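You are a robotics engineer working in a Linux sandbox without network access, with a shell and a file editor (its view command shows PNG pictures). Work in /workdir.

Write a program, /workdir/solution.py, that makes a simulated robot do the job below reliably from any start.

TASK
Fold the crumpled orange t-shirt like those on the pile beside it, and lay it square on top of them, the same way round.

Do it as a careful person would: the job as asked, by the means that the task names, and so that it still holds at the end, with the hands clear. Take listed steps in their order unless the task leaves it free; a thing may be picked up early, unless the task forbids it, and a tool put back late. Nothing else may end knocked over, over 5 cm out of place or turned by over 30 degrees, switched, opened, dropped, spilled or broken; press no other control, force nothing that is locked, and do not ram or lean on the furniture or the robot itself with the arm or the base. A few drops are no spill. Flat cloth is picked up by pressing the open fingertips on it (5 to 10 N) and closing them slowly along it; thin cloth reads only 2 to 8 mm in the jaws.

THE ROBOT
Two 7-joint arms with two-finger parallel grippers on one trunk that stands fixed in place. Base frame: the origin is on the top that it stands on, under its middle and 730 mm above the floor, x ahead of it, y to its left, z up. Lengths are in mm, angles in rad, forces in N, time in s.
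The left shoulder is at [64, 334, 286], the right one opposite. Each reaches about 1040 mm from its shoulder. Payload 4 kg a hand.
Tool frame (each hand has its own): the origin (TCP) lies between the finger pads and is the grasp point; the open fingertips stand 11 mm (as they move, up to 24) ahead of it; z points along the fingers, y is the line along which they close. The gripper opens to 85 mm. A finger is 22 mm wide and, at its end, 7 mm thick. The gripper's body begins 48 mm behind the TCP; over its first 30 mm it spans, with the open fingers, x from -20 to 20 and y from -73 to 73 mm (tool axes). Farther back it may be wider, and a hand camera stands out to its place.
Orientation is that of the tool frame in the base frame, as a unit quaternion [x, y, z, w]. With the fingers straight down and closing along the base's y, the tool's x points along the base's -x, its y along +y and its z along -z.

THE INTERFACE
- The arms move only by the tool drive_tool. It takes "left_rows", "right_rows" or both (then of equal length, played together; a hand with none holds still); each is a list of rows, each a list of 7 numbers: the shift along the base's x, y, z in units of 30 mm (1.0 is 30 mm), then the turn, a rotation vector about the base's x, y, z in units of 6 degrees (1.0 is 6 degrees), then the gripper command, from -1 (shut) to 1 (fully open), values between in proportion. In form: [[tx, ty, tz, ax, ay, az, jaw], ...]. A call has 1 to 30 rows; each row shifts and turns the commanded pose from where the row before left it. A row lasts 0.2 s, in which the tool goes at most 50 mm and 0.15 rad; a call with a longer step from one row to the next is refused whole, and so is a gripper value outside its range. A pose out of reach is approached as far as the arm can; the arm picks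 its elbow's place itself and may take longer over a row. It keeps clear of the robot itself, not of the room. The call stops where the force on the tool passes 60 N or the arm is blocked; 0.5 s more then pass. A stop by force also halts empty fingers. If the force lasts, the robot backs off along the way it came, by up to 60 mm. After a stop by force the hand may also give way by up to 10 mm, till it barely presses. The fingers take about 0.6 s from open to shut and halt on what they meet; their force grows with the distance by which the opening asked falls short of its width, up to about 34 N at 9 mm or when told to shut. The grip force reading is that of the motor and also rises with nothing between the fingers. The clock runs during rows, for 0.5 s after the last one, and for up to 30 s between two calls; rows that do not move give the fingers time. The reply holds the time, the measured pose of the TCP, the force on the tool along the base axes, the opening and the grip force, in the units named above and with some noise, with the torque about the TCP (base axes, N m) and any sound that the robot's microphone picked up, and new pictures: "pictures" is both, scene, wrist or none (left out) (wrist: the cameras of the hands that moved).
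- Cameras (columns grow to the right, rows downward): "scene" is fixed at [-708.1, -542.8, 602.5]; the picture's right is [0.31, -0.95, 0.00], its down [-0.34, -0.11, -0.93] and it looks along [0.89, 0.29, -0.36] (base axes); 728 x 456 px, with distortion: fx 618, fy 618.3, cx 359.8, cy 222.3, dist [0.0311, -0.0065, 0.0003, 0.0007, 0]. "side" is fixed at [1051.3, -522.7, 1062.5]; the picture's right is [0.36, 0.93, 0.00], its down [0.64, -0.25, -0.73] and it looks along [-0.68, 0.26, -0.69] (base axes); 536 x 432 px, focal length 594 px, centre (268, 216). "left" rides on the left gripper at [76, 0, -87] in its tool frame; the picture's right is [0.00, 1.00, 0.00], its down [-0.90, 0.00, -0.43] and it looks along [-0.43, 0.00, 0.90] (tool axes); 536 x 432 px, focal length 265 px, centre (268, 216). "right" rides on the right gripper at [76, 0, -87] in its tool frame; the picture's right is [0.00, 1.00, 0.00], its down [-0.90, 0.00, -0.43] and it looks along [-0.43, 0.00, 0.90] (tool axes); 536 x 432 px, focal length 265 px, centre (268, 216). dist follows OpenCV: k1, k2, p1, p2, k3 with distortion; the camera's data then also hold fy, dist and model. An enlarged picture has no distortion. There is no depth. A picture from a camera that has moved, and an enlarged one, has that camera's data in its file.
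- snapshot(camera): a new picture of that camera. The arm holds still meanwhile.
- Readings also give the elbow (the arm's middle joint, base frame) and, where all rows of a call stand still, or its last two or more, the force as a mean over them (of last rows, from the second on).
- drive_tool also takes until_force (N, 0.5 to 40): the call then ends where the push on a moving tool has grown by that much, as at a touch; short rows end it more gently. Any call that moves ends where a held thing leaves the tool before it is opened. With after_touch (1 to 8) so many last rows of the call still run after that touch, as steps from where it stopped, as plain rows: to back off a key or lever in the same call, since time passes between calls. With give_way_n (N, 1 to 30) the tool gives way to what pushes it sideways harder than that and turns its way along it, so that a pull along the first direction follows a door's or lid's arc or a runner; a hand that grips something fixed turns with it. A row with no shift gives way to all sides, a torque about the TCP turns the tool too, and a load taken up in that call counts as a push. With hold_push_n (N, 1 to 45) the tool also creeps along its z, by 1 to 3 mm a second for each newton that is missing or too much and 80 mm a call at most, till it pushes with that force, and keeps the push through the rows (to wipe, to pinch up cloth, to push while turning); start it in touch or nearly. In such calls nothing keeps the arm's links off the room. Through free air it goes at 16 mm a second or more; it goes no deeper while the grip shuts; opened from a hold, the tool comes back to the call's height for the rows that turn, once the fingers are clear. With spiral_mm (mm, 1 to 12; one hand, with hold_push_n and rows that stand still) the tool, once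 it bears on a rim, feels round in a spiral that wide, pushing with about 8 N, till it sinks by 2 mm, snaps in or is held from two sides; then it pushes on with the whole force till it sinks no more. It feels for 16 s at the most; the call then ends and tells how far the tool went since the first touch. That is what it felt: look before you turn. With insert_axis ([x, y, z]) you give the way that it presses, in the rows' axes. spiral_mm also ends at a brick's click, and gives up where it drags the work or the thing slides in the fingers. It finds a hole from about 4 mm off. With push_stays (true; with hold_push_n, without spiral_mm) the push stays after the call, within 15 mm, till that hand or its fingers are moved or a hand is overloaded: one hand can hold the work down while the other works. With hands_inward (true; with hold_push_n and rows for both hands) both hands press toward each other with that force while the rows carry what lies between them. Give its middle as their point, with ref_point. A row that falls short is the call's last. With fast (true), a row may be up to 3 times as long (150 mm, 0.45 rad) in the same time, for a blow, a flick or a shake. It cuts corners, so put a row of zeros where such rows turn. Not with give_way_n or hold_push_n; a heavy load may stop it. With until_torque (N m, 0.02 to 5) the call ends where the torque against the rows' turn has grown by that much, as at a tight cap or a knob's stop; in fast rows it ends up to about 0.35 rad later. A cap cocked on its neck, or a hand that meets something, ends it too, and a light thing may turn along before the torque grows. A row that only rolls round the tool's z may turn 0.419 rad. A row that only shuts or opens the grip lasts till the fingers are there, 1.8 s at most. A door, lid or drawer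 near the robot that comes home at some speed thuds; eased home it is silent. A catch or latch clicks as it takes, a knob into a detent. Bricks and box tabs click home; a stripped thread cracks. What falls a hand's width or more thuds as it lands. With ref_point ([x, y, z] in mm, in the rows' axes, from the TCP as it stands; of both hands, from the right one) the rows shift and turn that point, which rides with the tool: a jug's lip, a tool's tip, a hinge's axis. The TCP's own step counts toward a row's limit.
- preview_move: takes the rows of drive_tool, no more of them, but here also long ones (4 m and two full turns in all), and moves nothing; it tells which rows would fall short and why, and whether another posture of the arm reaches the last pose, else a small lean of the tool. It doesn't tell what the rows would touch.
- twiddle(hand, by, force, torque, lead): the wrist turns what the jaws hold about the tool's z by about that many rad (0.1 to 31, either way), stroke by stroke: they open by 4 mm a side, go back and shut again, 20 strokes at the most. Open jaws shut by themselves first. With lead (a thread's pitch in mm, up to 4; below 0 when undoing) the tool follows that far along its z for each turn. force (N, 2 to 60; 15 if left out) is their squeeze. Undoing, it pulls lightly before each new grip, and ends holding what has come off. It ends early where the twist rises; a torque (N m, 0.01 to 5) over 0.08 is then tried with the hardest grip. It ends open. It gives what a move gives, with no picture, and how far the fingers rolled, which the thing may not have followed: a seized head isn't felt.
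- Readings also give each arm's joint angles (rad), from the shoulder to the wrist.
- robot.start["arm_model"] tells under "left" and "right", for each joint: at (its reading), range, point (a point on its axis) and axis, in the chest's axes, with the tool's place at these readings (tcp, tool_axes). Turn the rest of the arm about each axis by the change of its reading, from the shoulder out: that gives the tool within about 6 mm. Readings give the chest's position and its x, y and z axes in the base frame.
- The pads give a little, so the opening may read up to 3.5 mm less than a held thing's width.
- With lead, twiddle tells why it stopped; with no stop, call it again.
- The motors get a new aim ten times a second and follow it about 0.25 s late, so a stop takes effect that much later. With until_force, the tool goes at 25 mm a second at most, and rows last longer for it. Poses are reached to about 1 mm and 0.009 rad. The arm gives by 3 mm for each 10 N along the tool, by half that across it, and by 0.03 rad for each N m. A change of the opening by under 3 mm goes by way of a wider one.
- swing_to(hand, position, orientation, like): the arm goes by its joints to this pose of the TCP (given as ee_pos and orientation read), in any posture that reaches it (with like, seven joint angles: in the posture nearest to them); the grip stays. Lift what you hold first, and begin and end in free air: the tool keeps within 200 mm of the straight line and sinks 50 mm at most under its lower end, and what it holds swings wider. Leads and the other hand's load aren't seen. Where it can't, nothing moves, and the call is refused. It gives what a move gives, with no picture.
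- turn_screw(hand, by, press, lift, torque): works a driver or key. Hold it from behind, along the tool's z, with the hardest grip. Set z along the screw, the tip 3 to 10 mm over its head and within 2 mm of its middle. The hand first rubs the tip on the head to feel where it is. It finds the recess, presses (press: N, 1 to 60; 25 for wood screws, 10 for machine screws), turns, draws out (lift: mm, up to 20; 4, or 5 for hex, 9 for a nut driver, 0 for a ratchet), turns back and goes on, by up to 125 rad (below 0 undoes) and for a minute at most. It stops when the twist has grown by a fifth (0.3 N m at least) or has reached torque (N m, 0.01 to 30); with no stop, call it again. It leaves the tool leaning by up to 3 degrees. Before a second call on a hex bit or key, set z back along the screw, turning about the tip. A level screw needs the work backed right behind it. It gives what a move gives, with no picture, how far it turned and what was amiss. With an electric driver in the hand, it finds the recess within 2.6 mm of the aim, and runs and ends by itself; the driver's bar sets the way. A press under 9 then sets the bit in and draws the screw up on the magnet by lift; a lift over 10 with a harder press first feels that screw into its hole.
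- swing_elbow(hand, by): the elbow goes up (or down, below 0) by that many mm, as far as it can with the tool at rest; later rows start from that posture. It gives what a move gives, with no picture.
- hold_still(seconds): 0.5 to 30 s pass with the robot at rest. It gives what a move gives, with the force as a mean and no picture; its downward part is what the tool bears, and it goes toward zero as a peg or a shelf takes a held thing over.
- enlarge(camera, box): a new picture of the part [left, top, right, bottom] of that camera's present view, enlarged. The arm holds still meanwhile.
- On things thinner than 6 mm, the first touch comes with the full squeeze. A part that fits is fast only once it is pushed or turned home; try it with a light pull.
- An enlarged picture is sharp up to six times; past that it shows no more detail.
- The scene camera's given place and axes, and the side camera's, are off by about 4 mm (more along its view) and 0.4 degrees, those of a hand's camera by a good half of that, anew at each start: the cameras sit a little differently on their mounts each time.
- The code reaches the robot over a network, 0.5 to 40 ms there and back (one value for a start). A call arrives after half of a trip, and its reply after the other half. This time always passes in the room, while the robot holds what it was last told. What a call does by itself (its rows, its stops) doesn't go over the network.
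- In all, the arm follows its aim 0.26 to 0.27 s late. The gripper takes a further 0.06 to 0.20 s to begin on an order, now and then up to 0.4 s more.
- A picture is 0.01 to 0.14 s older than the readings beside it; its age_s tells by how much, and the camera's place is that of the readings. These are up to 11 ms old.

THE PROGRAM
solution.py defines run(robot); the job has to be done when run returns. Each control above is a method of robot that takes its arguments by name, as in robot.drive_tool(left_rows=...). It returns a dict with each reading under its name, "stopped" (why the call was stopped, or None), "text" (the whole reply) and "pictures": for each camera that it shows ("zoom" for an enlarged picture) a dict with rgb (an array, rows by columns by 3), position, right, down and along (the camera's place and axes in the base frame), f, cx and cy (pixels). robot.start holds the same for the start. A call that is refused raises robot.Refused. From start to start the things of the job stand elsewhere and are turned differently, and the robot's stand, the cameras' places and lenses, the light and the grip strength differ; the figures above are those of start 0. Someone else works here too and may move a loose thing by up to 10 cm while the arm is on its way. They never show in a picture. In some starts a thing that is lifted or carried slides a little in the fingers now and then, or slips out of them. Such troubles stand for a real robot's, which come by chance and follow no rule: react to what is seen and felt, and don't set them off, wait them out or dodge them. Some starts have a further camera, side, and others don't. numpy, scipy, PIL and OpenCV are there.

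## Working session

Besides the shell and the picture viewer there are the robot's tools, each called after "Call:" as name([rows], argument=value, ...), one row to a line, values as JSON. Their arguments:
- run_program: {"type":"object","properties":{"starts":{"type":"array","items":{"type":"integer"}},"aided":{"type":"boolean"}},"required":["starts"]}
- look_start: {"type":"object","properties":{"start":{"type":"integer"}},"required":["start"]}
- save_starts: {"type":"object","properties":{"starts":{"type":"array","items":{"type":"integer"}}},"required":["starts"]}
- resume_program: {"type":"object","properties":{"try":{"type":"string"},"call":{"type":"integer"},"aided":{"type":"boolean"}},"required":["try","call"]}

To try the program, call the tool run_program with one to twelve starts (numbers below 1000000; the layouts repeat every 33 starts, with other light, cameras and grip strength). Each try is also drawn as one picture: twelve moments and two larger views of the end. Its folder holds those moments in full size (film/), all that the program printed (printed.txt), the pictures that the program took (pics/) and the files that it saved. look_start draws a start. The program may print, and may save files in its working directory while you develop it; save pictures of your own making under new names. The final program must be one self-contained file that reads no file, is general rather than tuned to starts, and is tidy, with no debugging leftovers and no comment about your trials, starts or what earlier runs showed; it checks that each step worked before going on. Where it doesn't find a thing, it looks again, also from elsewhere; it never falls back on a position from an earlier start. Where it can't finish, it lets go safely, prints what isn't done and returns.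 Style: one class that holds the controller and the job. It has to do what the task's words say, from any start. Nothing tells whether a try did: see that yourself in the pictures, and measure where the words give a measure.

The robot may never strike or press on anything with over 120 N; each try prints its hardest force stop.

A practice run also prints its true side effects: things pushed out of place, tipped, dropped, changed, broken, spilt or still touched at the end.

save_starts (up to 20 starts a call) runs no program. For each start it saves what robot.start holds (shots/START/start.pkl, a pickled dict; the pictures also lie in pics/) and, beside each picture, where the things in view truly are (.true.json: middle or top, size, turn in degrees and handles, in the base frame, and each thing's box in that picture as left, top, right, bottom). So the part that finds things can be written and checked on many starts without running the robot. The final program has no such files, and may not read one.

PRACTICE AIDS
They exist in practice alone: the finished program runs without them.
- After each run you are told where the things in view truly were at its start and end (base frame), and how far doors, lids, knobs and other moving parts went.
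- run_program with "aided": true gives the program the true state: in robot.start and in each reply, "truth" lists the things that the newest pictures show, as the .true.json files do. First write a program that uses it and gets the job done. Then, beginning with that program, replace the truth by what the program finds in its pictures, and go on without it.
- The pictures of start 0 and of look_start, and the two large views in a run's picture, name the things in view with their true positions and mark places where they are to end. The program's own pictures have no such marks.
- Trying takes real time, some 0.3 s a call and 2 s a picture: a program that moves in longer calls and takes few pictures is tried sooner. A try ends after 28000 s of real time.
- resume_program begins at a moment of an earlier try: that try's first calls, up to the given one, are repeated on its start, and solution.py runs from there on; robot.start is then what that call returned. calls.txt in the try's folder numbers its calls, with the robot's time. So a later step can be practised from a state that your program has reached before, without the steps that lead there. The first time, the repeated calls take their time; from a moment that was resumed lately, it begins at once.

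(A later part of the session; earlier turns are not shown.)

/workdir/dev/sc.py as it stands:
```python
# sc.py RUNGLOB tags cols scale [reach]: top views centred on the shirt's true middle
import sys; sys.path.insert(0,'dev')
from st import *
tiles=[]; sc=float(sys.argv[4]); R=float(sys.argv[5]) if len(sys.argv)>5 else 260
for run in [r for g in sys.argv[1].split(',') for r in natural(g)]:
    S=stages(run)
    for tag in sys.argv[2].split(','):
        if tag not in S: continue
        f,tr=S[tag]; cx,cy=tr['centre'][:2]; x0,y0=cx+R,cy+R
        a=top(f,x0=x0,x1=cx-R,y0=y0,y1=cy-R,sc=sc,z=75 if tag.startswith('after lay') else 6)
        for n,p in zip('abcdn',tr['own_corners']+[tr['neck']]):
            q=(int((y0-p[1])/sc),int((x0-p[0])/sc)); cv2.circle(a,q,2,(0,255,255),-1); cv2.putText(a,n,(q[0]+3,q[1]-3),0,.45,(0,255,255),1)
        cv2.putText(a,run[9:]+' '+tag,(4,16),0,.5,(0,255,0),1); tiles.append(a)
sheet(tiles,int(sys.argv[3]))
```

Call:
run_program(starts=[0,24,27,17,33,57,60,50,35,70,34,62], aided=true)

```text
start 0: the program ran to its end; ended at 146 s after 51 calls; force stops 0; side effects: none; picture: runs/018_start0/film.png
truly, at the start (base frame, mm): orange junior crew t-shirt middle [151.0, -155.0, 26.0], its own corners (two of the hem, then the upper outer ends) [[165.0, -97.0, 6.0], [187.0, -146.0, 2.0], [118.0, -144.0, 1.0], [270.0, -240.0, 7.0]], the middle of its top edge [159.0, -210.0, 2.0], 20% lying open; folded orange t-shirt middle [425.0, -4.0, 52.0], turned 45.0 degrees; folded orange t-shirt middle [424.0, -5.0, 31.0], turned 46.0 degrees; folded orange t-shirt middle [427.0, 3.0, 10.0], turned 44.0 degrees
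truly, at the end (base frame, mm): orange junior crew t-shirt middle [436.0, -7.0, 75.0], its own corners (two of the hem, then the upper outer ends) [[292.0, 47.0, 68.0], [369.0, 45.0, 64.0], [400.0, -29.0, 63.0], [413.0, 30.0, 77.0]], the middle of its top edge [348.0, 64.0, 69.0], 27% lying open; folded orange t-shirt middle [425.0, -4.0, 52.0], turned 45.0 degrees; folded orange t-shirt middle [424.0, -5.0, 31.0], turned 46.0 degrees; folded orange t-shirt middle [427.0, 3.0, 10.0], turned 44.0 degrees
['pick_up', 'spread', 'halve', 'lay_on_pile']

start 24: the program ran to its end; ended at 142 s after 47 calls; force stops 0; side effects: none; picture: runs/018_start24/film.png
truly, at the start (base frame, mm): orange junior crew t-shirt middle [122.0, -127.0, 26.0], its own corners (two of the hem, then the upper outer ends) [[130.0, -68.0, 6.0], [157.0, -113.0, 2.0], [88.0, -119.0, 1.0], [249.0, -199.0, 7.0]], the middle of its top edge [135.0, -181.0, 2.0], 20% lying open; folded orange t-shirt middle [389.0, 31.0, 52.0], turned 45.0 degrees; folded orange t-shirt middle [389.0, 31.0, 31.0], turned 46.0 degrees; folded orange t-shirt middle [391.0, 38.0, 10.0], turned 44.0 degrees
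truly, at the end (base frame, mm): orange junior crew t-shirt middle [403.0, 18.0, 75.0], its own corners (two of the hem, then the upper outer ends) [[279.0, 71.0, 72.0], [338.0, 116.0, 64.0], [382.0, 14.0, 63.0], [435.0, 49.0, 80.0]], the middle of its top edge [317.0, 84.0, 70.0], 27% lying open; folded orange t-shirt middle [389.0, 31.0, 52.0], turned 45.0 degrees; folded orange t-shirt middle [389.0, 31.0, 31.0], turned 46.0 degrees; folded orange t-shirt middle [391.0, 38.0, 10.0], turned 44.0 degrees
['pick_up', 'spread', 'halve', 'lay_on_pile']

start 27: the program ran to its end; ended at 151 s after 48 calls; force stops 0; side effects: none; picture: runs/018_start27/film.png
truly, at the start (base frame, mm): orange junior crew t-shirt middle [218.0, -270.0, 26.0], its own corners (two of the hem, then the upper outer ends) [[234.0, -213.0, 6.0], [255.0, -262.0, 2.0], [186.0, -258.0, 1.0], [335.0, -358.0, 7.0]], the middle of its top edge [224.0, -325.0, 2.0], 20% lying open; folded orange t-shirt middle [460.0, -39.0, 52.0], turned 45.0 degrees; folded orange t-shirt middle [459.0, -40.0, 31.0], turned 46.0 degrees; folded orange t-shirt middle [462.0, -32.0, 10.0], turned 44.0 degrees
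truly, at the end (base frame, mm): orange junior crew t-shirt middle [458.0, -40.0, 77.0], its own corners (two of the hem, then the upper outer ends) [[340.0, -3.0, 66.0], [375.0, 12.0, 64.0], [429.0, -25.0, 63.0], [471.0, 14.0, 76.0]], the middle of its top edge [376.0, 38.0, 68.0], 25% lying open; folded orange t-shirt middle [461.0, -37.0, 52.0], turned 44.0 degrees; folded orange t-shirt middle [460.0, -40.0, 31.0], turned 46.0 degrees; folded orange t-shirt middle [462.0, -32.0, 10.0], turned 44.0 degrees
['pick_up', 'spread', 'halve', 'lay_on_pile']

start 17: the program ran to its end; ended at 132 s after 45 calls; force stops 0; side effects: none; picture: runs/018_start17/film.png
truly, at the start (base frame, mm): orange junior crew t-shirt middle [233.0, -340.0, 26.0], its own corners (two of the hem, then the upper outer ends) [[254.0, -284.0, 6.0], [270.0, -336.0, 2.0], [202.0, -324.0, 1.0], [340.0, -440.0, 7.0]], the middle of its top edge [233.0, -395.0, 2.0], 20% lying open; folded orange t-shirt middle [496.0, -75.0, 52.0], turned 45.0 degrees; folded orange t-shirt middle [495.0, -76.0, 31.0], turned 46.0 degrees; folded orange t-shirt middle [498.0, -68.0, 10.0], turned 44.0 degrees
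truly, at the end (base frame, mm): orange junior crew t-shirt middle [500.0, -78.0, 77.0], its own corners (two of the hem, then the upper outer ends) [[364.0, -73.0, 67.0], [407.0, -34.0, 64.0], [462.0, -89.0, 63.0], [506.0, -57.0, 81.0]], the middle of its top edge [424.0, 5.0, 74.0], 27% lying open; folded orange t-shirt middle [496.0, -75.0, 52.0], turned 45.0 degrees; folded orange t-shirt middle [495.0, -76.0, 31.0], turned 46.0 degrees; folded orange t-shirt middle [498.0, -68.0, 10.0], turned 44.0 degrees
['pick_up', 'spread', 'halve', 'lay_on_pile']

start 33: the program ran to its end; ended at 140 s after 49 calls; force stops 0; side effects: none; picture: runs/018_start33/film.png
truly, at the start (base frame, mm): orange junior crew t-shirt middle [151.0, -155.0, 26.0], its own corners (two of the hem, then the upper outer ends) [[165.0, -97.0, 6.0], [187.0, -146.0, 2.0], [118.0, -144.0, 1.0], [270.0, -240.0, 7.0]], the middle of its top edge [159.0, -210.0, 2.0], 20% lying open; folded orange t-shirt middle [425.0, -4.0, 52.0], turned 45.0 degrees; folded orange t-shirt middle [424.0, -5.0, 31.0], turned 46.0 degrees; folded orange t-shirt middle [427.0, 3.0, 10.0], turned 44.0 degrees
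truly, at the end (base frame, mm): orange junior crew t-shirt middle [443.0, -16.0, 75.0], its own corners (two of the hem, then the upper outer ends) [[306.0, 28.0, 64.0], [360.0, 79.0, 64.0], [406.0, -23.0, 63.0], [470.0, -20.0, 82.0]], the middle of its top edge [370.0, 61.0, 79.0], 29% lying open; folded orange t-shirt middle [425.0, -4.0, 52.0], turned 45.0 degrees; folded orange t-shirt middle [424.0, -5.0, 31.0], turned 46.0 degrees; folded orange t-shirt middle [427.0, 3.0, 10.0], turned 44.0 degrees
['pick_up', 'spread', 'halve', 'lay_on_pile']

start 57: the program ran to its end; ended at 163 s after 64 calls; force stops 0; side effects: crew tee on the floor; picture: runs/018_start57/film.png
truly, at the start (base frame, mm): orange junior crew t-shirt middle [122.0, -127.0, 26.0], its own corners (two of the hem, then the upper outer ends) [[130.0, -68.0, 6.0], [157.0, -113.0, 2.0], [88.0, -119.0, 1.0], [249.0, -199.0, 7.0]], the middle of its top edge [135.0, -181.0, 2.0], 20% lying open; folded orange t-shirt middle [389.0, 31.0, 52.0], turned 45.0 degrees; folded orange t-shirt middle [389.0, 31.0, 31.0], turned 46.0 degrees; folded orange t-shirt middle [391.0, 38.0, 10.0], turned 44.0 degrees
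truly, at the end (base frame, mm): orange junior crew t-shirt middle [334.0, 473.0, -706.0], its own corners (two of the hem, then the upper outer ends) [[382.0, 345.0, -695.0], [244.0, 485.0, -683.0], [308.0, 514.0, -674.0], [518.0, 606.0, -720.0]], the middle of its top edge [356.0, 568.0, -694.0], 27% lying open
Going on from a new look: the pile is not to be seen
Going on from a new look: an arm fell short of its aim
Going on from a new look: an arm fell short of its aim
Going on from a new look: the shirt is not where it was
['pick_up', 'spread', 'spread', 'put_down']

start 60: the program ran to its end; ended at 150 s after 49 calls; force stops 0; side effects: none; picture: runs/018_start60/film.png
truly, at the start (base frame, mm): orange junior crew t-shirt middle [218.0, -270.0, 26.0], its own corners (two of the hem, then the upper outer ends) [[234.0, -213.0, 6.0], [255.0, -262.0, 2.0], [186.0, -258.0, 1.0], [335.0, -358.0, 7.0]], the middle of its top edge [224.0, -325.0, 2.0], 20% lying open; folded orange t-shirt middle [460.0, -39.0, 52.0], turned 45.0 degrees; folded orange t-shirt middle [459.0, -40.0, 31.0], turned 46.0 degrees; folded orange t-shirt middle [462.0, -32.0, 10.0], turned 44.0 degrees
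truly, at the end (base frame, mm): orange junior crew t-shirt middle [210.0, -290.0, 17.0], its own corners (two of the hem, then the upper outer ends) [[237.0, -283.0, 2.0], [246.0, -70.0, 2.0], [163.0, -152.0, 1.0], [342.0, -253.0, 35.0]], the middle of its top edge [130.0, -345.0, 44.0], 31% lying open
Going on from a new look: an arm fell short of its aim
Going on from a new look: an arm fell short of its aim
['pick_up', 'spread', 'spread', 'put_down']

start 50: the program ran to its end; ended at 141 s after 47 calls; force stops 0; side effects: none; picture: runs/018_start50/film.png
truly, at the start (base frame, mm): orange junior crew t-shirt middle [233.0, -340.0, 26.0], its own corners (two of the hem, then the upper outer ends) [[254.0, -284.0, 6.0], [270.0, -336.0, 2.0], [202.0, -324.0, 1.0], [340.0, -440.0, 7.0]], the middle of its top edge [233.0, -395.0, 2.0], 20% lying open; folded orange t-shirt middle [496.0, -75.0, 52.0], turned 45.0 degrees; folded orange t-shirt middle [495.0, -76.0, 31.0], turned 46.0 degrees; folded orange t-shirt middle [498.0, -68.0, 10.0], turned 44.0 degrees
truly, at the end (base frame, mm): orange junior crew t-shirt middle [496.0, -67.0, 76.0], its own corners (two of the hem, then the upper outer ends) [[363.0, -54.0, 67.0], [409.0, -9.0, 64.0], [456.0, -94.0, 63.0], [459.0, -118.0, 78.0]], the middle of its top edge [422.0, 22.0, 69.0], 27% lying open; folded orange t-shirt middle [496.0, -75.0, 52.0], turned 45.0 degrees; folded orange t-shirt middle [495.0, -76.0, 31.0], turned 46.0 degrees; folded orange t-shirt middle [498.0, -68.0, 10.0], turned 44.0 degrees
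['pick_up', 'spread', 'halve', 'lay_on_pile']

start 35: the program ran to its end; ended at 115 s after 41 calls; force stops 1, the hardest at 60 N; side effects: none; picture: runs/018_start35/film.png
truly, at the start (base frame, mm): orange junior crew t-shirt middle [247.0, -33.0, 26.0], its own corners (two of the hem, then the upper outer ends) [[217.0, 19.0, 6.0], [266.0, 0.0, 2.0], [215.0, -46.0, 1.0], [391.0, -14.0, 7.0]], the middle of its top edge [289.0, -68.0, 2.0], 20% lying open; folded orange t-shirt middle [303.0, 248.0, 52.0], turned 90.0 degrees; folded orange t-shirt middle [303.0, 246.0, 31.0], turned 91.0 degrees; folded orange t-shirt middle [300.0, 254.0, 10.0], turned 89.0 degrees
truly, at the end (base frame, mm): orange junior crew t-shirt middle [325.0, -60.0, 9.0], its own corners (two of the hem, then the upper outer ends) [[153.0, -189.0, 2.0], [275.0, 129.0, 13.0], [408.0, 86.0, 1.0], [287.0, -215.0, 5.0]], the middle of its top edge [237.0, -5.0, 6.0], 48% lying open; folded orange t-shirt middle [303.0, 248.0, 52.0], turned 90.0 degrees; folded orange t-shirt middle [303.0, 246.0, 31.0], turned 91.0 degrees; folded orange t-shirt middle [300.0, 254.0, 10.0], turned 89.0 degrees
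Going on from a new look: stopped in row 7 (right hand): the force on the tool passed its limit at 60 N (the readings are from after the stop); the commanded pose is now the measured one
['pick_up', 'spread', 'halve', 'lay_on_pile']

start 70: the program ran to its end; ended at 126 s after 45 calls; force stops 0; side effects: none; picture: runs/018_start70/film.png
truly, at the start (base frame, mm): orange junior crew t-shirt middle [345.0, -110.0, 26.0], its own corners (two of the hem, then the upper outer ends) [[324.0, -54.0, 6.0], [370.0, -82.0, 2.0], [311.0, -118.0, 1.0], [491.0, -114.0, 7.0]], the middle of its top edge [382.0, -151.0, 2.0], 20% lying open; folded orange t-shirt middle [403.0, 247.0, 52.0], turned 90.0 degrees; folded orange t-shirt middle [403.0, 246.0, 31.0], turned 91.0 degrees; folded orange t-shirt middle [400.0, 254.0, 10.0], turned 89.0 degrees
truly, at the end (base frame, mm): orange junior crew t-shirt middle [404.0, 248.0, 75.0], its own corners (two of the hem, then the upper outer ends) [[279.0, 175.0, 65.0], [305.0, 259.0, 64.0], [371.0, 222.0, 63.0], [380.0, 297.0, 72.0]], the middle of its top edge [286.0, 238.0, 65.0], 28% lying open; folded orange t-shirt middle [403.0, 247.0, 52.0], turned 90.0 degrees; folded orange t-shirt middle [403.0, 246.0, 31.0], turned 91.0 degrees; folded orange t-shirt middle [400.0, 254.0, 10.0], turned 89.0 degrees
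['pick_up', 'spread', 'halve', 'lay_on_pile']

start 34: the program ran to its end; ended at 141 s after 46 calls; force stops 0; side effects: none; picture: runs/018_start34/film.png
truly, at the start (base frame, mm): orange junior crew t-shirt middle [492.0, 437.0, 26.0], its own corners (two of the hem, then the upper outer ends) [[435.0, 457.0, 6.0], [486.0, 474.0, 2.0], [476.0, 405.0, 1.0], [589.0, 545.0, 7.0]], the middle of its top edge [547.0, 438.0, 2.0], 20% lying open; folded orange t-shirt middle [322.0, 672.0, 52.0], turned 135.0 degrees; folded orange t-shirt middle [323.0, 672.0, 31.0], turned 136.0 degrees; folded orange t-shirt middle [315.0, 674.0, 10.0], turned 134.0 degrees
truly, at the end (base frame, mm): orange junior crew t-shirt middle [314.0, 674.0, 76.0], its own corners (two of the hem, then the upper outer ends) [[289.0, 566.0, 66.0], [191.0, 646.0, 63.0], [267.0, 643.0, 63.0], [273.0, 646.0, 75.0]], the middle of its top edge [244.0, 588.0, 64.0], 28% lying open; folded orange t-shirt middle [322.0, 672.0, 52.0], turned 135.0 degrees; folded orange t-shirt middle [323.0, 672.0, 31.0], turned 136.0 degrees; folded orange t-shirt middle [315.0, 674.0, 10.0], turned 134.0 degrees
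truly, parts that move: flight case left latch turns from 0 (shut) to 70 (open) degrees: 0 at the start, 0 to 0 on the way, 0 at the end
['pick_up', 'spread', 'halve', 'lay_on_pile']

start 62: the program ran to its end; ended at 118 s after 41 calls; force stops 0; side effects: none; picture: runs/018_start62/film.png
truly, at the start (base frame, mm): orange junior crew t-shirt middle [421.0, -409.0, 26.0], its own corners (two of the hem, then the upper outer ends) [[464.0, -367.0, 6.0], [457.0, -420.0, 2.0], [400.0, -381.0, 1.0], [475.0, -544.0, 7.0]], the middle of its top edge [398.0, -459.0, 2.0], 20% lying open; folded orange t-shirt middle [672.0, -181.0, 52.0], turned 45.0 degrees; folded orange t-shirt middle [672.0, -182.0, 31.0], turned 46.0 degrees; folded orange t-shirt middle [674.0, -174.0, 10.0], turned 44.0 degrees
truly, at the end (base frame, mm): orange junior crew t-shirt middle [687.0, -191.0, 77.0], its own corners (two of the hem, then the upper outer ends) [[541.0, -133.0, 55.0], [627.0, -142.0, 64.0], [686.0, -189.0, 63.0], [706.0, -198.0, 85.0]], the middle of its top edge [605.0, -117.0, 68.0], 28% lying open; folded orange t-shirt middle [672.0, -181.0, 52.0], turned 45.0 degrees; folded orange t-shirt middle [672.0, -182.0, 31.0], turned 46.0 degrees; folded orange t-shirt middle [674.0, -174.0, 10.0], turned 44.0 degrees
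['pick_up', 'spread', 'halve', 'lay_on_pile']
```

```bash
cd /workdir; for s in 57 60; do echo "=== $s"; grep -v "TRUTH" runs/018_start$s/log.txt | grep -v "^     [lr] " | cut -c1-330 | head -90; done
```

```text
=== 57
#1 [4 t=7.6 cpu 0.0] swing_to n=0 {}
#2 [9 t=15.2 cpu 0.0] swing_to n=0 {}
#3 [12 t=16.4 cpu 0.1] drive_tool n=3 {'pictures': 'wrist'}
#4 [15 t=18.3 cpu 0.2] drive_tool n=6 {'pictures': 'wrist', 'fast': True}
#5 [16 t=20.1 cpu 0.0] swing_elbow n=0 {}
     ! left hand out of reach, approached as far as the arm can: row 1
#6 [16 t=20.9 cpu 0.0] swing_elbow n=0 {}
     ! right hand out of reach, approached as far as the arm can: row 1
#7 [20 t=23.8 cpu 0.2] drive_tool n=10 {'pictures': 'wrist', 'fast': True}
#8 [22 t=27.3 cpu 0.0] swing_to n=0 {}
  > find_print (array([  98.62, -131.38,    0.  ]), 0.0)
#9 [25 t=29.6 cpu 0.0] drive_tool n=5 {'pictures': 'wrist', 'fast': True}
  > find_print (array([389.09,  32.99,   2.36]), np.float32(0.5099424))
#10 [29 t=32.6 cpu 0.0] drive_tool n=8 {'pictures': 'wrist', 'fast': True}
#11 [31 t=36.2 cpu 0.0] swing_to n=0 {}
  > find_print (array([399.21,  13.66,   0.  ]), 0.0)
TROUBLE the pile is not to be seen
SHOT trouble 11
#12 snapshot {'camera': 'scene'}
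#13 snapshot {'camera': 'side'}
#14 [34 t=37.3 cpu 0.0] hold_still n=0 {}
#15 [36 t=40.6 cpu 0.0] drive_tool n=7 {}
#16 [39 t=44.9 cpu 0.0] drive_tool n=13 {'fast': True}
#17 [41 t=47.4 cpu 0.0] swing_to n=0 {}
#18 [43 t=50.5 cpu 0.0] swing_to n=0 {}
#19 [46 t=51.7 cpu 0.0] drive_tool n=3 {'pictures': 'wrist'}
#20 [49 t=53.6 cpu 0.2] drive_tool n=6 {'pictures': 'wrist', 'fast': True}
#21 [50 t=54.5 cpu 0.0] swing_elbow n=0 {}
     ! left hand out of reach, approached as far as the arm can: row 1
#22 [52 t=56.1 cpu 0.0] swing_elbow n=0 {}
     ! right hand out of reach, approached as far as the arm can: row 1
#23 [57 t=58.4 cpu 0.2] drive_tool n=7 {'pictures': 'wrist', 'fast': True}
  > find_print (array([387.14,  35.04,   2.35]), np.float32(0.6092465))
#24 [59 t=59.6 cpu 0.0] drive_tool n=3 {'pictures': 'wrist', 'fast': True}
  > find_print (array([385.5 ,  34.35,   2.35]), np.float32(0.5546273))
  > crossing [442.47 -21.42  58.17]
#25 [66 t=63.9 cpu 1.0] drive_tool n=10 {'pictures': 'wrist', 'fast': True}
pile [386.73  34.56   2.35] 58.9 {'name': 'folded orange t-shirt', 'centre': [389.0, 31.0, 52.0], 'size': [215.0, 244.0, 21.0], 'yaw': 45.0, 'tilt': 0, 'foot_top_z': [41.0, 62.0]}
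plans 2.4 {('left', 'right'): (np.float64(19062.573731278735), array([ 267.  , -145.  ,    2.14])), ('right', 'left'): (np.float64(28899.57146949742), array([252.  , 212.  ,   0.94]))} {'right': (np.float64(29921.670356599523), array([205. , -21. ,  -1.6]), array([279.  , 111.  ,   2.52])), 'left': (np.float64(29883.319299930823
SHOT after start 25
  > find_print (array([  85.05, -142.82,    0.  ]), 0.0)
  > find_print (array([  85.05, -142.82,    0.  ]), 0.0)
  > fit_outline (array([ 113.67, -123.06,    0.68]), np.float64(0.5188365666826055))
STAGE pick_up []
  > fit_outline (array([205.24,   3.22,  -0.38]), np.float64(0.5617821488783441))
  > fit_outline (array([  -0.35, -116.97,   -1.89]), np.float64(0.601374584513368))
  > tip_hold (array([ 247.73, -182.61]), np.float64(-0.48704460554403944))
#26 [75 t=69.2 cpu 2.8] drive_tool n=6 {'pictures': 'wrist', 'fast': True}
SHOT hover pick_up 26
#27 [113 t=72.4 cpu 0.0] drive_tool n=13 {}
#28 [166 t=74.5 cpu 0.0] drive_tool n=4 {}
STAGE spread ['left']
#29 [261 t=77.8 cpu 0.0] drive_tool n=11 {'fast': True}
#30 [340 t=81.4 cpu 0.0] drive_tool n=11 {}
#31 [393 t=84.3 cpu 0.0] drive_tool n=11 {'pictures': 'wrist', 'fast': True}
#32 [449 t=86.8 cpu 0.0] swing_elbow n=0 {}
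     ! left hand out of reach, approached as far as the arm can: row 1
#33 [500 t=89.6 cpu 0.0] swing_to n=0 {}
SHOT trail 33
  > find_print (array([191.24, 195.96,   0.  ]), 0.0)
  > tip_hold (array([256.48, 137.13]), np.float64(-1.3418869352244203))
#34 [532 t=91.8 cpu 0.1] drive_tool n=4 {'pictures': 'wrist', 'fast': True}
SHOT hover spread 34
#35 [588 t=95.0 cpu 0.0] drive_tool n=13 {}
#36 [644 t=97.1 cpu 0.0] drive_tool n=4 {}
    option ['right', 'left'] [[256.5, 137.1, 1.8], [183.8, 465.9, -2.1]] -> [[527.1, -46.7, 2.9], [63.2, 79.5, -3.4]] 97115 425 6.0 [27, 35]
  drape ['right', 'left'] [[527.1, -46.7, 2.9], [63.2, 79.5, -3.4]] least margin 6.0 at (np.int64(27), np.int64(35)) lean 0.9
#37 [725 t=100.3 cpu 0.1] drive_tool n=11 {'pictures': 'wrist', 'fast': True}
SHOT hang spread 37
  pile band 0.0 0.0 [0. 0.]
#38 [764 t=102.0 cpu 0.1] drive_tool n=12 {}
     ! left hand out of reach, approached as far as the arm can: row 4 (row 4: the arm would meet the robot's body; short by 16.0 mm and 0.052 rad)
TROUBLE an arm fell short of its aim
SHOT trouble 38
#39 snapshot {'camera': 'scene'}
#40 snapshot {'camera': 'side'}
#41 [787 t=103.1 cpu 0.0] hold_still n=0 {}
#42 [878 t=108.6 cpu 0.0] drive_tool n=19 {'fast': True}
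STAGE spread ['left']
#43 [940 t=111.3 cpu 0.0] drive_tool n=10 {'fast': True}
#44 [976 t=114.9 cpu 0.0] drive_tool n=11 {}
#45 [1050 t=118.4 cpu 0.0] drive_tool n=11 {'pictures': 'wrist', 'fast': True}
#46 [1145 t=122.1 cpu 0.0] swing_to n=0 {}
SHOT trail 46
  > find_print (array([191.24, 195.96,   0.  ]), 0.0)
  > tip_hold (array([265.38, 148.56]), np.float64(-1.2244774002310348))
#47 [1227 t=125.2 cpu 0.1] drive_tool n=12 {'pictures': 'wrist', 'fast': True}
SHOT hover spread 47
#48 [1323 t=128.3 cpu 0.0] drive_tool n=13 {}
#49 [1370 t=129.7 cpu 0.0] drive_tool n=4 {}
=== 60
#1 [4 t=7.7 cpu 0.0] swing_to n=0 {}
#2 [9 t=15.3 cpu 0.0] swing_to n=0 {}
#3 [12 t=16.5 cpu 0.0] drive_tool n=3 {'pictures': 'wrist'}
#4 [15 t=18.6 cpu 0.2] drive_tool n=6 {'pictures': 'wrist', 'fast': True}
#5 [16 t=20.3 cpu 0.0] swing_elbow n=0 {}
     ! left hand out of reach, approached as far as the arm can: row 1
#6 [17 t=22.0 cpu 0.0] swing_elbow n=0 {}
     ! right hand out of reach, approached as far as the arm can: row 1
#7 [22 t=25.8 cpu 0.2] drive_tool n=11 {'pictures': 'wrist', 'fast': True}
#8 [24 t=29.3 cpu 0.0] swing_to n=0 {}
  > find_print (array([ 188.4 , -277.33,    0.  ]), 0.0)
#9 [30 t=32.9 cpu 0.0] drive_tool n=11 {'pictures': 'wrist', 'fast': True}
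  > find_print (array([454.87, -40.93,   2.35]), np.float32(0.58075905))
#10 [33 t=34.8 cpu 0.0] drive_tool n=3 {'pictures': 'wrist', 'fast': True}
  > find_print (array([455.24, -43.01,   2.36]), np.float32(0.5218765))
  > crossing [509.54 -97.22  64.76]
#11 [40 t=39.2 cpu 1.0] drive_tool n=10 {'pictures': 'wrist', 'fast': True}
pile [453.5  -41.54   2.36] 62.9 {'name': 'folded orange t-shirt', 'centre': [460.0, -39.0, 52.0], 'size': [215.0, 244.0, 21.0], 'yaw': 45.0, 'tilt': 0, 'foot_top_z': [41.0, 62.0]}
plans 2.8 {('left', 'right'): (np.float64(1282.494115289946), array([369.  , 313.  ,  -3.08])), ('right', 'left'): (np.float64(3088.3565095814724), array([353.  , 236.  ,   0.94]))} {'right': (np.float64(3136.7479118068377), array([ 385.  , -216.  ,   -2.32]), array([310.  , 193.  ,   2.54])), 'left': (np.float64(3493.9974588748
SHOT after start 11
  > find_print (array([ 183.67, -284.43,    0.  ]), 0.0)
  > find_print (array([ 183.67, -284.43,    0.  ]), 0.0)
  > fit_outline (array([ 207.16, -271.61,    0.56]), np.float64(0.44151840046737323))
STAGE pick_up []
  > fit_outline (array([ 311.22, -151.54,   -0.49]), np.float64(0.5985508851224797))
  > fit_outline (array([  94.6 , -244.69,   -2.02]), np.float64(0.6112288185818628))
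  > tip_hold (array([ 331.93, -342.4 ]), np.float64(-0.590125623608634))
#12 [52 t=46.4 cpu 3.1] drive_tool n=13 {'pictures': 'wrist', 'fast': True}
#13 [54 t=48.1 cpu 0.0] swing_elbow n=0 {}
     ! right hand out of reach, approached as far as the arm can: row 1
SHOT hover pick_up 13
#14 [123 t=52.0 cpu 0.0] drive_tool n=13 {}
#15 [157 t=53.4 cpu 0.0] drive_tool n=4 {}
STAGE spread ['right']
#16 [248 t=56.3 cpu 0.0] drive_tool n=10 {'fast': True}
#17 [345 t=60.6 cpu 0.1] drive_tool n=17 {}
#18 [426 t=65.1 cpu 0.0] drive_tool n=16 {'pictures': 'wrist', 'fast': True}
SHOT trail 18
  > find_print (array([ 172.79, -398.32,   -0.23]), np.float32(0.21746519))
  extents [[-40.0, 183.0], [-68.0, 161.0], [-106.0, 113.0], [-95.0, 57.0], [-80.0, 23.0]] widths [[-29.0, 92.0], [-156.0, 161.0], [-231.0, 147.0], [-251.0, 76.0]] abcdn [[-103.0, 47.0], [-196.0, 175.0], [-139.0, 118.0], [103.0, -16.0], [77.0, -5.0]]
  > tip_hold (array([ 379.86, -236.7 ]), np.float64(0.4041447260480405))
#19 [459 t=67.4 cpu 0.1] drive_tool n=8 {'pictures': 'wrist', 'fast': True}
SHOT hover spread 19
#20 [520 t=70.5 cpu 0.0] drive_tool n=13 {}
#21 [607 t=72.7 cpu 0.0] drive_tool n=4 {}
    option ['left', 'right'] [[379.9, -236.7, 0.4], [132.6, -486.5, 1.8]] -> [[639.6, 170.5, 0.3], [176.7, 40.3, 0.3]] 538 106 8.0 [0, 23]
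  drape ['left', 'right'] [[639.6, 170.5, 0.3], [176.7, 40.3, 0.3]] least margin 8.0 at (np.int64(0), np.int64(23)) lean 0.64
#22 [877 t=80.2 cpu 0.1] drive_tool n=20 {'pictures': 'wrist', 'fast': True}
#23 [936 t=83.2 cpu 0.0] swing_elbow n=0 {}
     ! right hand out of reach, approached as far as the arm can: row 1
SHOT hang spread 23
  pile band 0.013 0.18 [0. 0.]
#24 [950 t=84.2 cpu 0.0] drive_tool n=11 {}
     ! right hand out of reach, approached as far as the arm can: row 2 (row 2: the arm would meet the other arm; short by 19.0 mm and 0.052 rad)
TROUBLE an arm fell short of its aim
SHOT trouble 24
#25 snapshot {'camera': 'scene'}
#26 snapshot {'camera': 'side'}
#27 [985 t=85.3 cpu 0.0] hold_still n=0 {}
#28 [1091 t=87.9 cpu 0.0] drive_tool n=8 {'fast': True}
REFUSED swing_to it found no way there; nothing moved
STAGE spread ['right']
#29 [1244 t=93.4 cpu 0.1] drive_tool n=15 {'fast': True}
#30 [1364 t=98.2 cpu 0.1] drive_tool n=17 {}
#31 [1472 t=102.7 cpu 0.0] drive_tool n=16 {'pictures': 'wrist', 'fast': True}
#32 [1573 t=106.9 cpu 0.0] swing_to n=0 {}
#33 [1622 t=109.2 cpu 0.0] swing_elbow n=0 {}
     ! right hand out of reach, approached as far as the arm can: row 1
SHOT trail 33
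  > find_print (array([ 198.  , -447.78,   -0.33]), np.float32(0.20408334))
  extents [[-74.0, 117.0], [-73.0, 92.0], [-111.0, 52.0], [-115.0, 18.0], [0.0, 0.0]] widths [[-72.0, 136.0], [-230.0, 118.0], [-280.0, 97.0], [-300.0, 0.0]] abcdn [[-153.0, 6.0], [-302.0, 156.0], [-213.0, 78.0], [66.0, -46.0], [-12.0, 8.0]]
  > tip_hold (array([ 411.78, -222.99]), np.float64(0.5370436006671068))
#34 [1700 t=112.2 cpu 0.1] drive_tool n=8 {'pictures': 'wrist', 'fast': True}
#35 [1717 t=113.1 cpu 0.0] swing_elbow n=0 {}
     ! right hand out of reach, approached as far as the arm can: row 1
SHOT hover spread 35
#36 [1786 t=116.3 cpu 0.0] drive_tool n=13 {}
#37 [1823 t=117.6 cpu 0.0] drive_tool n=4 {}
    option ['left', 'right'] [[411.8, -223.0, 0.5], [132.6, -486.5, 1.8]] -> [[639.6, 170.5, 0.3], [176.7, 40.3, 0.3]] 540 108 8.0 [0, 23]
  drape ['left', 'right'] [[639.6, 170.5, 0.3], [176.7, 40.3, 0.3]] least margin 8.0 at (np.int64(0), np.int64(23)) lean 0.64
#38 [1982 t=125.2 cpu 0.1] drive_tool n=20 {'pictures': 'wrist', 'fast': True}
SHOT hang spread 38
  pile band 0.007 0.15 [0. 0.]
#39 [2004 t=126.5 cpu 0.1] drive_tool n=11 {}
     ! right hand out of reach, approached as far as the arm can: row 2 (row 2: the arm would meet the other arm; short by 19.0 mm and 0.07 rad)
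TROUBLE an arm fell short of its aim
SHOT trouble 39
#40 snapshot {'camera': 'scene'}
#41 snapshot {'camera': 'side'}
#42 [2025 t=127.5 cpu 0.0] hold_still n=0 {}
```

```bash
cd /workdir; grep -v "TRUTH" runs/018_start35/log.txt | cut -c1-230 | tail -62; grep "END print" runs/018_*/log.txt | cut -c1-150; python3 dev/sc.py 'runs/018_*' "after spread,after halve,after lay_on_pile" 9 2.8 300
```

```text
#25 [863 t=83.8 cpu 0.0] drive_tool n=13 {'pictures': 'wrist', 'fast': True}
     l [191. 167. 450.] [-0.43 -0.04  0.05] err [-0.1  1.1 -1.6] 0.5 F[-0.9, -0.4, -1.2] w2.4 g21.9 q[ 1.6  -0.24  0.5   1.58  0.1   1.84 -0.67] E70
     r [ 77. -85. 453.] [-0.42  0.   -0.01] err [-0.7 -0.5  0.8] 0.2 F[0.7, 0.6, -1.1] w3.3 g31.6 q[ 0.04 -0.32 -0.93  1.5  -0.26  1.84 -1.44] E141
#26 [887 t=85.6 cpu 0.0] swing_elbow n=0 {}
     l [191. 167. 450.] [-0.43 -0.04  0.05] err [-0.2  0.6 -1.9] 0.4 F[-0.5, -1.3, 0.2] w2.4 g21.5 q[ 1.6  -0.24  0.5   1.58  0.1   1.84 -0.67] E70
     r [ 79. -85. 453.] [-0.42 -0.   -0.01] err [ 0.8 -0.9  0.8] 0.3 F[0.7, 0.4, -0.9] w3.3 g32.0 q[ 0.5  -0.19 -0.74  1.5  -0.13  1.79 -1.68] E65
     ! right hand out of reach, approached as far as the arm can: row 1
SHOT hang halve 26
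  pile band 0.058 0.89 [0. 0.]
#27 [973 t=90.5 cpu 0.0] drive_tool n=18 {}
     l [501.  26. 192.] [-0.43 -0.    0.  ] err [-2.1 -0.1  0.8] 0.3 F[-1.0, -0.1, 0.8] w2.4 g21.6 q[ 1.01  0.71  0.76  1.37 -0.49  1.26  0.2 ] E107
     r [ 390. -225.  190.] [-0.43 -0.   -0.  ] err [-0.1 -0.2 -1.1] 0.2 F[0.9, 0.2, -0.1] w3.3 g31.8 q[ 0.18  0.25 -0.15  2.    0.04  0.9  -0.78] E18
#28 [1042 t=93.5 cpu 0.0] drive_tool n=12 {}
     l [326. 105.  88.] [-0.43 -0.    0.  ] err [-2.1  0.5  0. ] 0.3 F[-0.9, -1.7, -0.2] w2.4 g21.7 q[ 1.23  0.52  0.73  2.15 -0.57  0.67  0.32] E104
     r [ 216. -146.   33.] [-0.42 -0.07 -0.09] err [ 0.9 -0.2  0.2] 0.3 F[0.4, 0.8, 1.7] w3.3 g32.2 q[ 0.77  0.54 -0.12  2.4   0.2   0.32 -1.5 ] E27
#29 [1116 t=96.2 cpu 0.0] drive_tool n=5 {}
     l [326. 105. 147.] [-0.43 -0.    0.  ] err [-1.9  0.4 -1.7] 0.3 F[-0.3, -0.2, 0.1] w24.4 g0.1 q[ 1.35  0.41  0.86  2.08 -0.42  0.84  0.18] E98
     r [ 219. -142.   92.] [-0.43 -0.08 -0.09] err [-0.5 -1.8 -1. ] 0.4 F[0.2, 0.1, 0.5] w24.2 g0.0 q[ 0.7   0.36 -0.2   2.33  0.12  0.58 -1.43] E32
#30 [1125 t=98.7 cpu 0.1] drive_tool n=8 {'pictures': 'wrist', 'fast': True}
     l [274.  17. 384.] [-0.97  0.13 -0.19] err [-0.2 -0.9 -1.1] 0.2 F[-0.6, 0.2, -0.6] w85.2 g0.1 q[ 1.68 -0.04  0.69  1.67  0.04  1.26 -0.03] E15
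     r [ 494. -445.  520.] [-0.25  0.29 -0.07] err [-1.8 -3.4 -0.5] 0.3 F[0.2, -0.3, -0.8] w24.2 g0.1 q[-0.13  0.15  0.18  1.05 -0.04  1.65  0.04] E5
SHOT after halve 30
#31 snapshot {'camera': 'scene'}
#32 snapshot {'camera': 'side'}
  > find_print (array([303.43, -41.22,   2.63]), np.float32(0.5394817))
  extents [[-142.0, 75.0], [-140.0, 87.0], [-133.0, 100.0], [-127.0, 107.0], [-122.0, 85.0]] widths [[-182.0, 174.0], [-189.0, 195.0], [-194.0, 183.0], [-194.0, 155.0]] abcdn [[-202.0, 60.0], [135.0, 108.0], [162.0, -30.0], [-160.
  > find_print (array([303.43, -41.22,   2.63]), np.float32(0.5394817))
STAGE lay_on_pile [array([303.43, -41.22,   2.63]), 0.0]
    option ['right', 'left'] [[186.3, -97.4, -0.5], [361.6, -194.9, -0.5]] -> [[207.6, 146.7, -0.0], [403.2, 146.4, -0.0]] 378 123 28.0 [34, 40]
    option ['left', 'right'] [[186.4, -97.4, -0.5], [361.6, -194.9, -0.5]] -> [[207.6, 146.7, -0.0], [403.2, 146.4, -0.0]] 411 128 26.0 [29, 43]
    option ['right', 'left'] [[186.3, -97.4, 2.6], [361.6, -194.9, -0.5]] -> [[207.6, 146.7, 3.1], [403.2, 146.4, -0.0]] 643 153 23.0 [37, 16]
#33 [1139 t=103.1 cpu 0.6] drive_tool n=9 {'pictures': 'wrist', 'fast': True}
     l [349. -82. 189.] [-0.68 -0.06 -0.05] err [-12.5 113.   97.9] 10.6 F[5.0, -1.5, 0.3] w85.2 g0.0 q[ 1.03  0.56  0.19  1.5  -0.2   1.09 -0.1 ] E22
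     r [ 266. -170.  254.] [-0.51  0.11  0.03] err [ 79.8 -73.1 162.9] 6.5 F[-5.3, 2.7, 0.3] w85.3 g0.2 q[ 0.35 -0.12 -0.32  2.15  0.01  1.   -1.19] E18
     ! stops so far: 1, the hardest at 60 N
     ! stopped in row 7 (right hand): the force on the tool passed its limit at 60 N (the readings are from after the stop); the commanded pose is now the measured one
TROUBLE stopped in row 7 (right hand): the force on the tool passed its limit at 60 N (the readings are from after the stop); the commanded pose is now the measured one
SHOT trouble 33
#34 snapshot {'camera': 'scene'}
#35 snapshot {'camera': 'side'}
#36 [1144 t=104.2 cpu 0.0] hold_still n=0 {}
     l [348. -82. 189.] [-0.67 -0.06 -0.05] err [-13.1 112.9  97.6] 10.5 F[4.6, -0.5, 0.0] w85.2 g0.1 q[ 1.02  0.56  0.19  1.5  -0.2   1.1  -0.1 ] E20
     r [ 266. -171.  254.] [-0.51  0.11  0.03] err [ 80.2 -73.4 163. ] 6.4 F[-4.3, 1.7, 0.3] w85.3 g0.1 q[ 0.35 -0.12 -0.32  2.15  0.01  1.   -1.18] E13
     ! stops so far: 1, the hardest at 60 N
#37 [1150 t=107.7 cpu 0.0] drive_tool n=11 {'fast': True}
     l [345. -82. 190.] [-0.69 -0.06 -0.05] err [-3.7 -0.1  1.1] 0.9 F[0.1, 0.2, -1.0] w85.2 g0.0 q[ 1.03  0.55  0.18  1.51 -0.2   1.09 -0.1 ] E22
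     r [ 498. -443.  522.] [-0.26  0.29 -0.08] err [ 1.6 -1.6  1.9] 0.5 F[0.1, -0.4, -0.8] w39.8 g0.0 q[-0.11  0.16  0.2   1.03 -0.04  1.65  0.03] E5
     ! stops so far: 1, the hardest at 60 N
#38 [1157 t=112.3 cpu 0.0] drive_tool n=14 {'fast': True}
     l [493. 443. 518.] [0.24 0.3  0.08] err [-3.1  1.3 -1.9] 0.8 F[-0.2, -0.2, -0.1] w40.5 g0.2 q[ 0.21  0.15  0.6   1.08 -0.12  1.63  0.11] E24
     r [ 498. -442.  522.] [-0.26  0.3  -0.08] err [ 1.7 -1.1  1.9] 0.6 F[-0.3, -0.5, 0.9] w39.8 g0.0 q[-0.11  0.16  0.2   1.04 -0.04  1.64  0.03] E4
     ! stops so far: 1, the hardest at 60 N
#39 [1165 t=115.1 cpu 0.0] drive_tool n=7 {'pictures': 'wrist', 'fast': True}
     l [273.  10. 385.] [-0.99  0.15 -0.22] err [-2.4  0.1  0.2] 0.7 F[-0.5, -0.6, 1.1] w84.8 g0.1 q[ 0.96 -0.02 -0.03  1.67  0.    1.24  0.  ] E5
     r [ 497. -443.  522.] [-0.26  0.3  -0.08] err [ 0.6 -1.5  2.1] 0.6 F[-0.5, -0.1, -0.2] w39.8 g0.1 q[-0.11  0.15  0.2   1.04 -0.04  1.64  0.03] E5
     ! stops so far: 1, the hardest at 60 N
SHOT after lay_on_pile 39
#40 snapshot {'camera': 'scene'}
#41 snapshot {'camera': 'side'}
  > find_print (array([305.  , -40.33,   2.63]), np.float32(0.5467845))
  extents [[-143.0, 73.0], [-140.0, 88.0], [-134.0, 100.0], [-126.0, 107.0], [-121.0, 84.0]] widths [[-184.0, 172.0], [-190.0, 194.0], [-196.0, 182.0], [-198.0, 154.0]] abcdn [[-204.0, 60.0], [133.0, 109.0], [161.0, -28.0], [-161.
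  > find_print (array([305.  , -40.33,   2.63]), np.float32(0.5467845))
runs/018_start0/log.txt:  END print [12.  2.] -0.03 out 7.0 abcdn [[-60.0, 133.0], [-7.0, 77.0], [-37.0, 3.0], [14.0, 36.0], [-8.0, 105.0]]
runs/018_start17/log.txt:  END print [33. 10.] 0.03 out 15.0 abcdn [[-87.0, 94.0], [-29.0, 91.0], [-29.0, 14.0], [25.0, 5.0], [11.0, 107.0]]
runs/018_start24/log.txt:  END print [12. -8.] 0.03 out 13.0 abcdn [[-49.0, 105.0], [25.0, 96.0], [-16.0, -8.0], [46.0, -20.0], [-13.0, 88.0]]
runs/018_start27/log.txt:  END print [16. 18.] -0.03 out 5.0 abcdn [[-59.0, 110.0], [-23.0, 96.0], [-11.0, 32.0], [46.0, 30.0], [-4.0, 114.0]]
runs/018_start33/log.txt:  END print [ 27. -15.] 0.04 out 11.0 abcdn [[-62.0, 105.0], [13.0, 104.0], [-27.0, -1.0], [21.0, -44.0], [7.0, 84.0]]
runs/018_start34/log.txt:  END print [-8. 24.] 0.15 out 22.0 abcdn [[-50.0, 100.0], [76.0, 113.0], [20.0, 61.0], [18.0, 55.0], [-3.0, 117.0]]
runs/018_start50/log.txt:  END print [31. 17.] 0.06 out 19.0 abcdn [[-78.0, 107.0], [-14.0, 106.0], [-40.0, 13.0], [-55.0, -6.0], [17.0, 119.0]]
runs/018_start62/log.txt:  END print [-3. -9.] -0.01 out 27.0 abcdn [[-57.0, 127.0], [-3.0, 60.0], [6.0, -15.0], [14.0, -36.0], [-1.0, 93.0]]
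runs/018_start70/log.txt:  END print [ 3. 18.] 0.01 out 5.0 abcdn [[-70.0, 122.0], [15.0, 96.0], [-22.0, 30.0], [53.0, 21.0], [-7.0, 115.0]]
```

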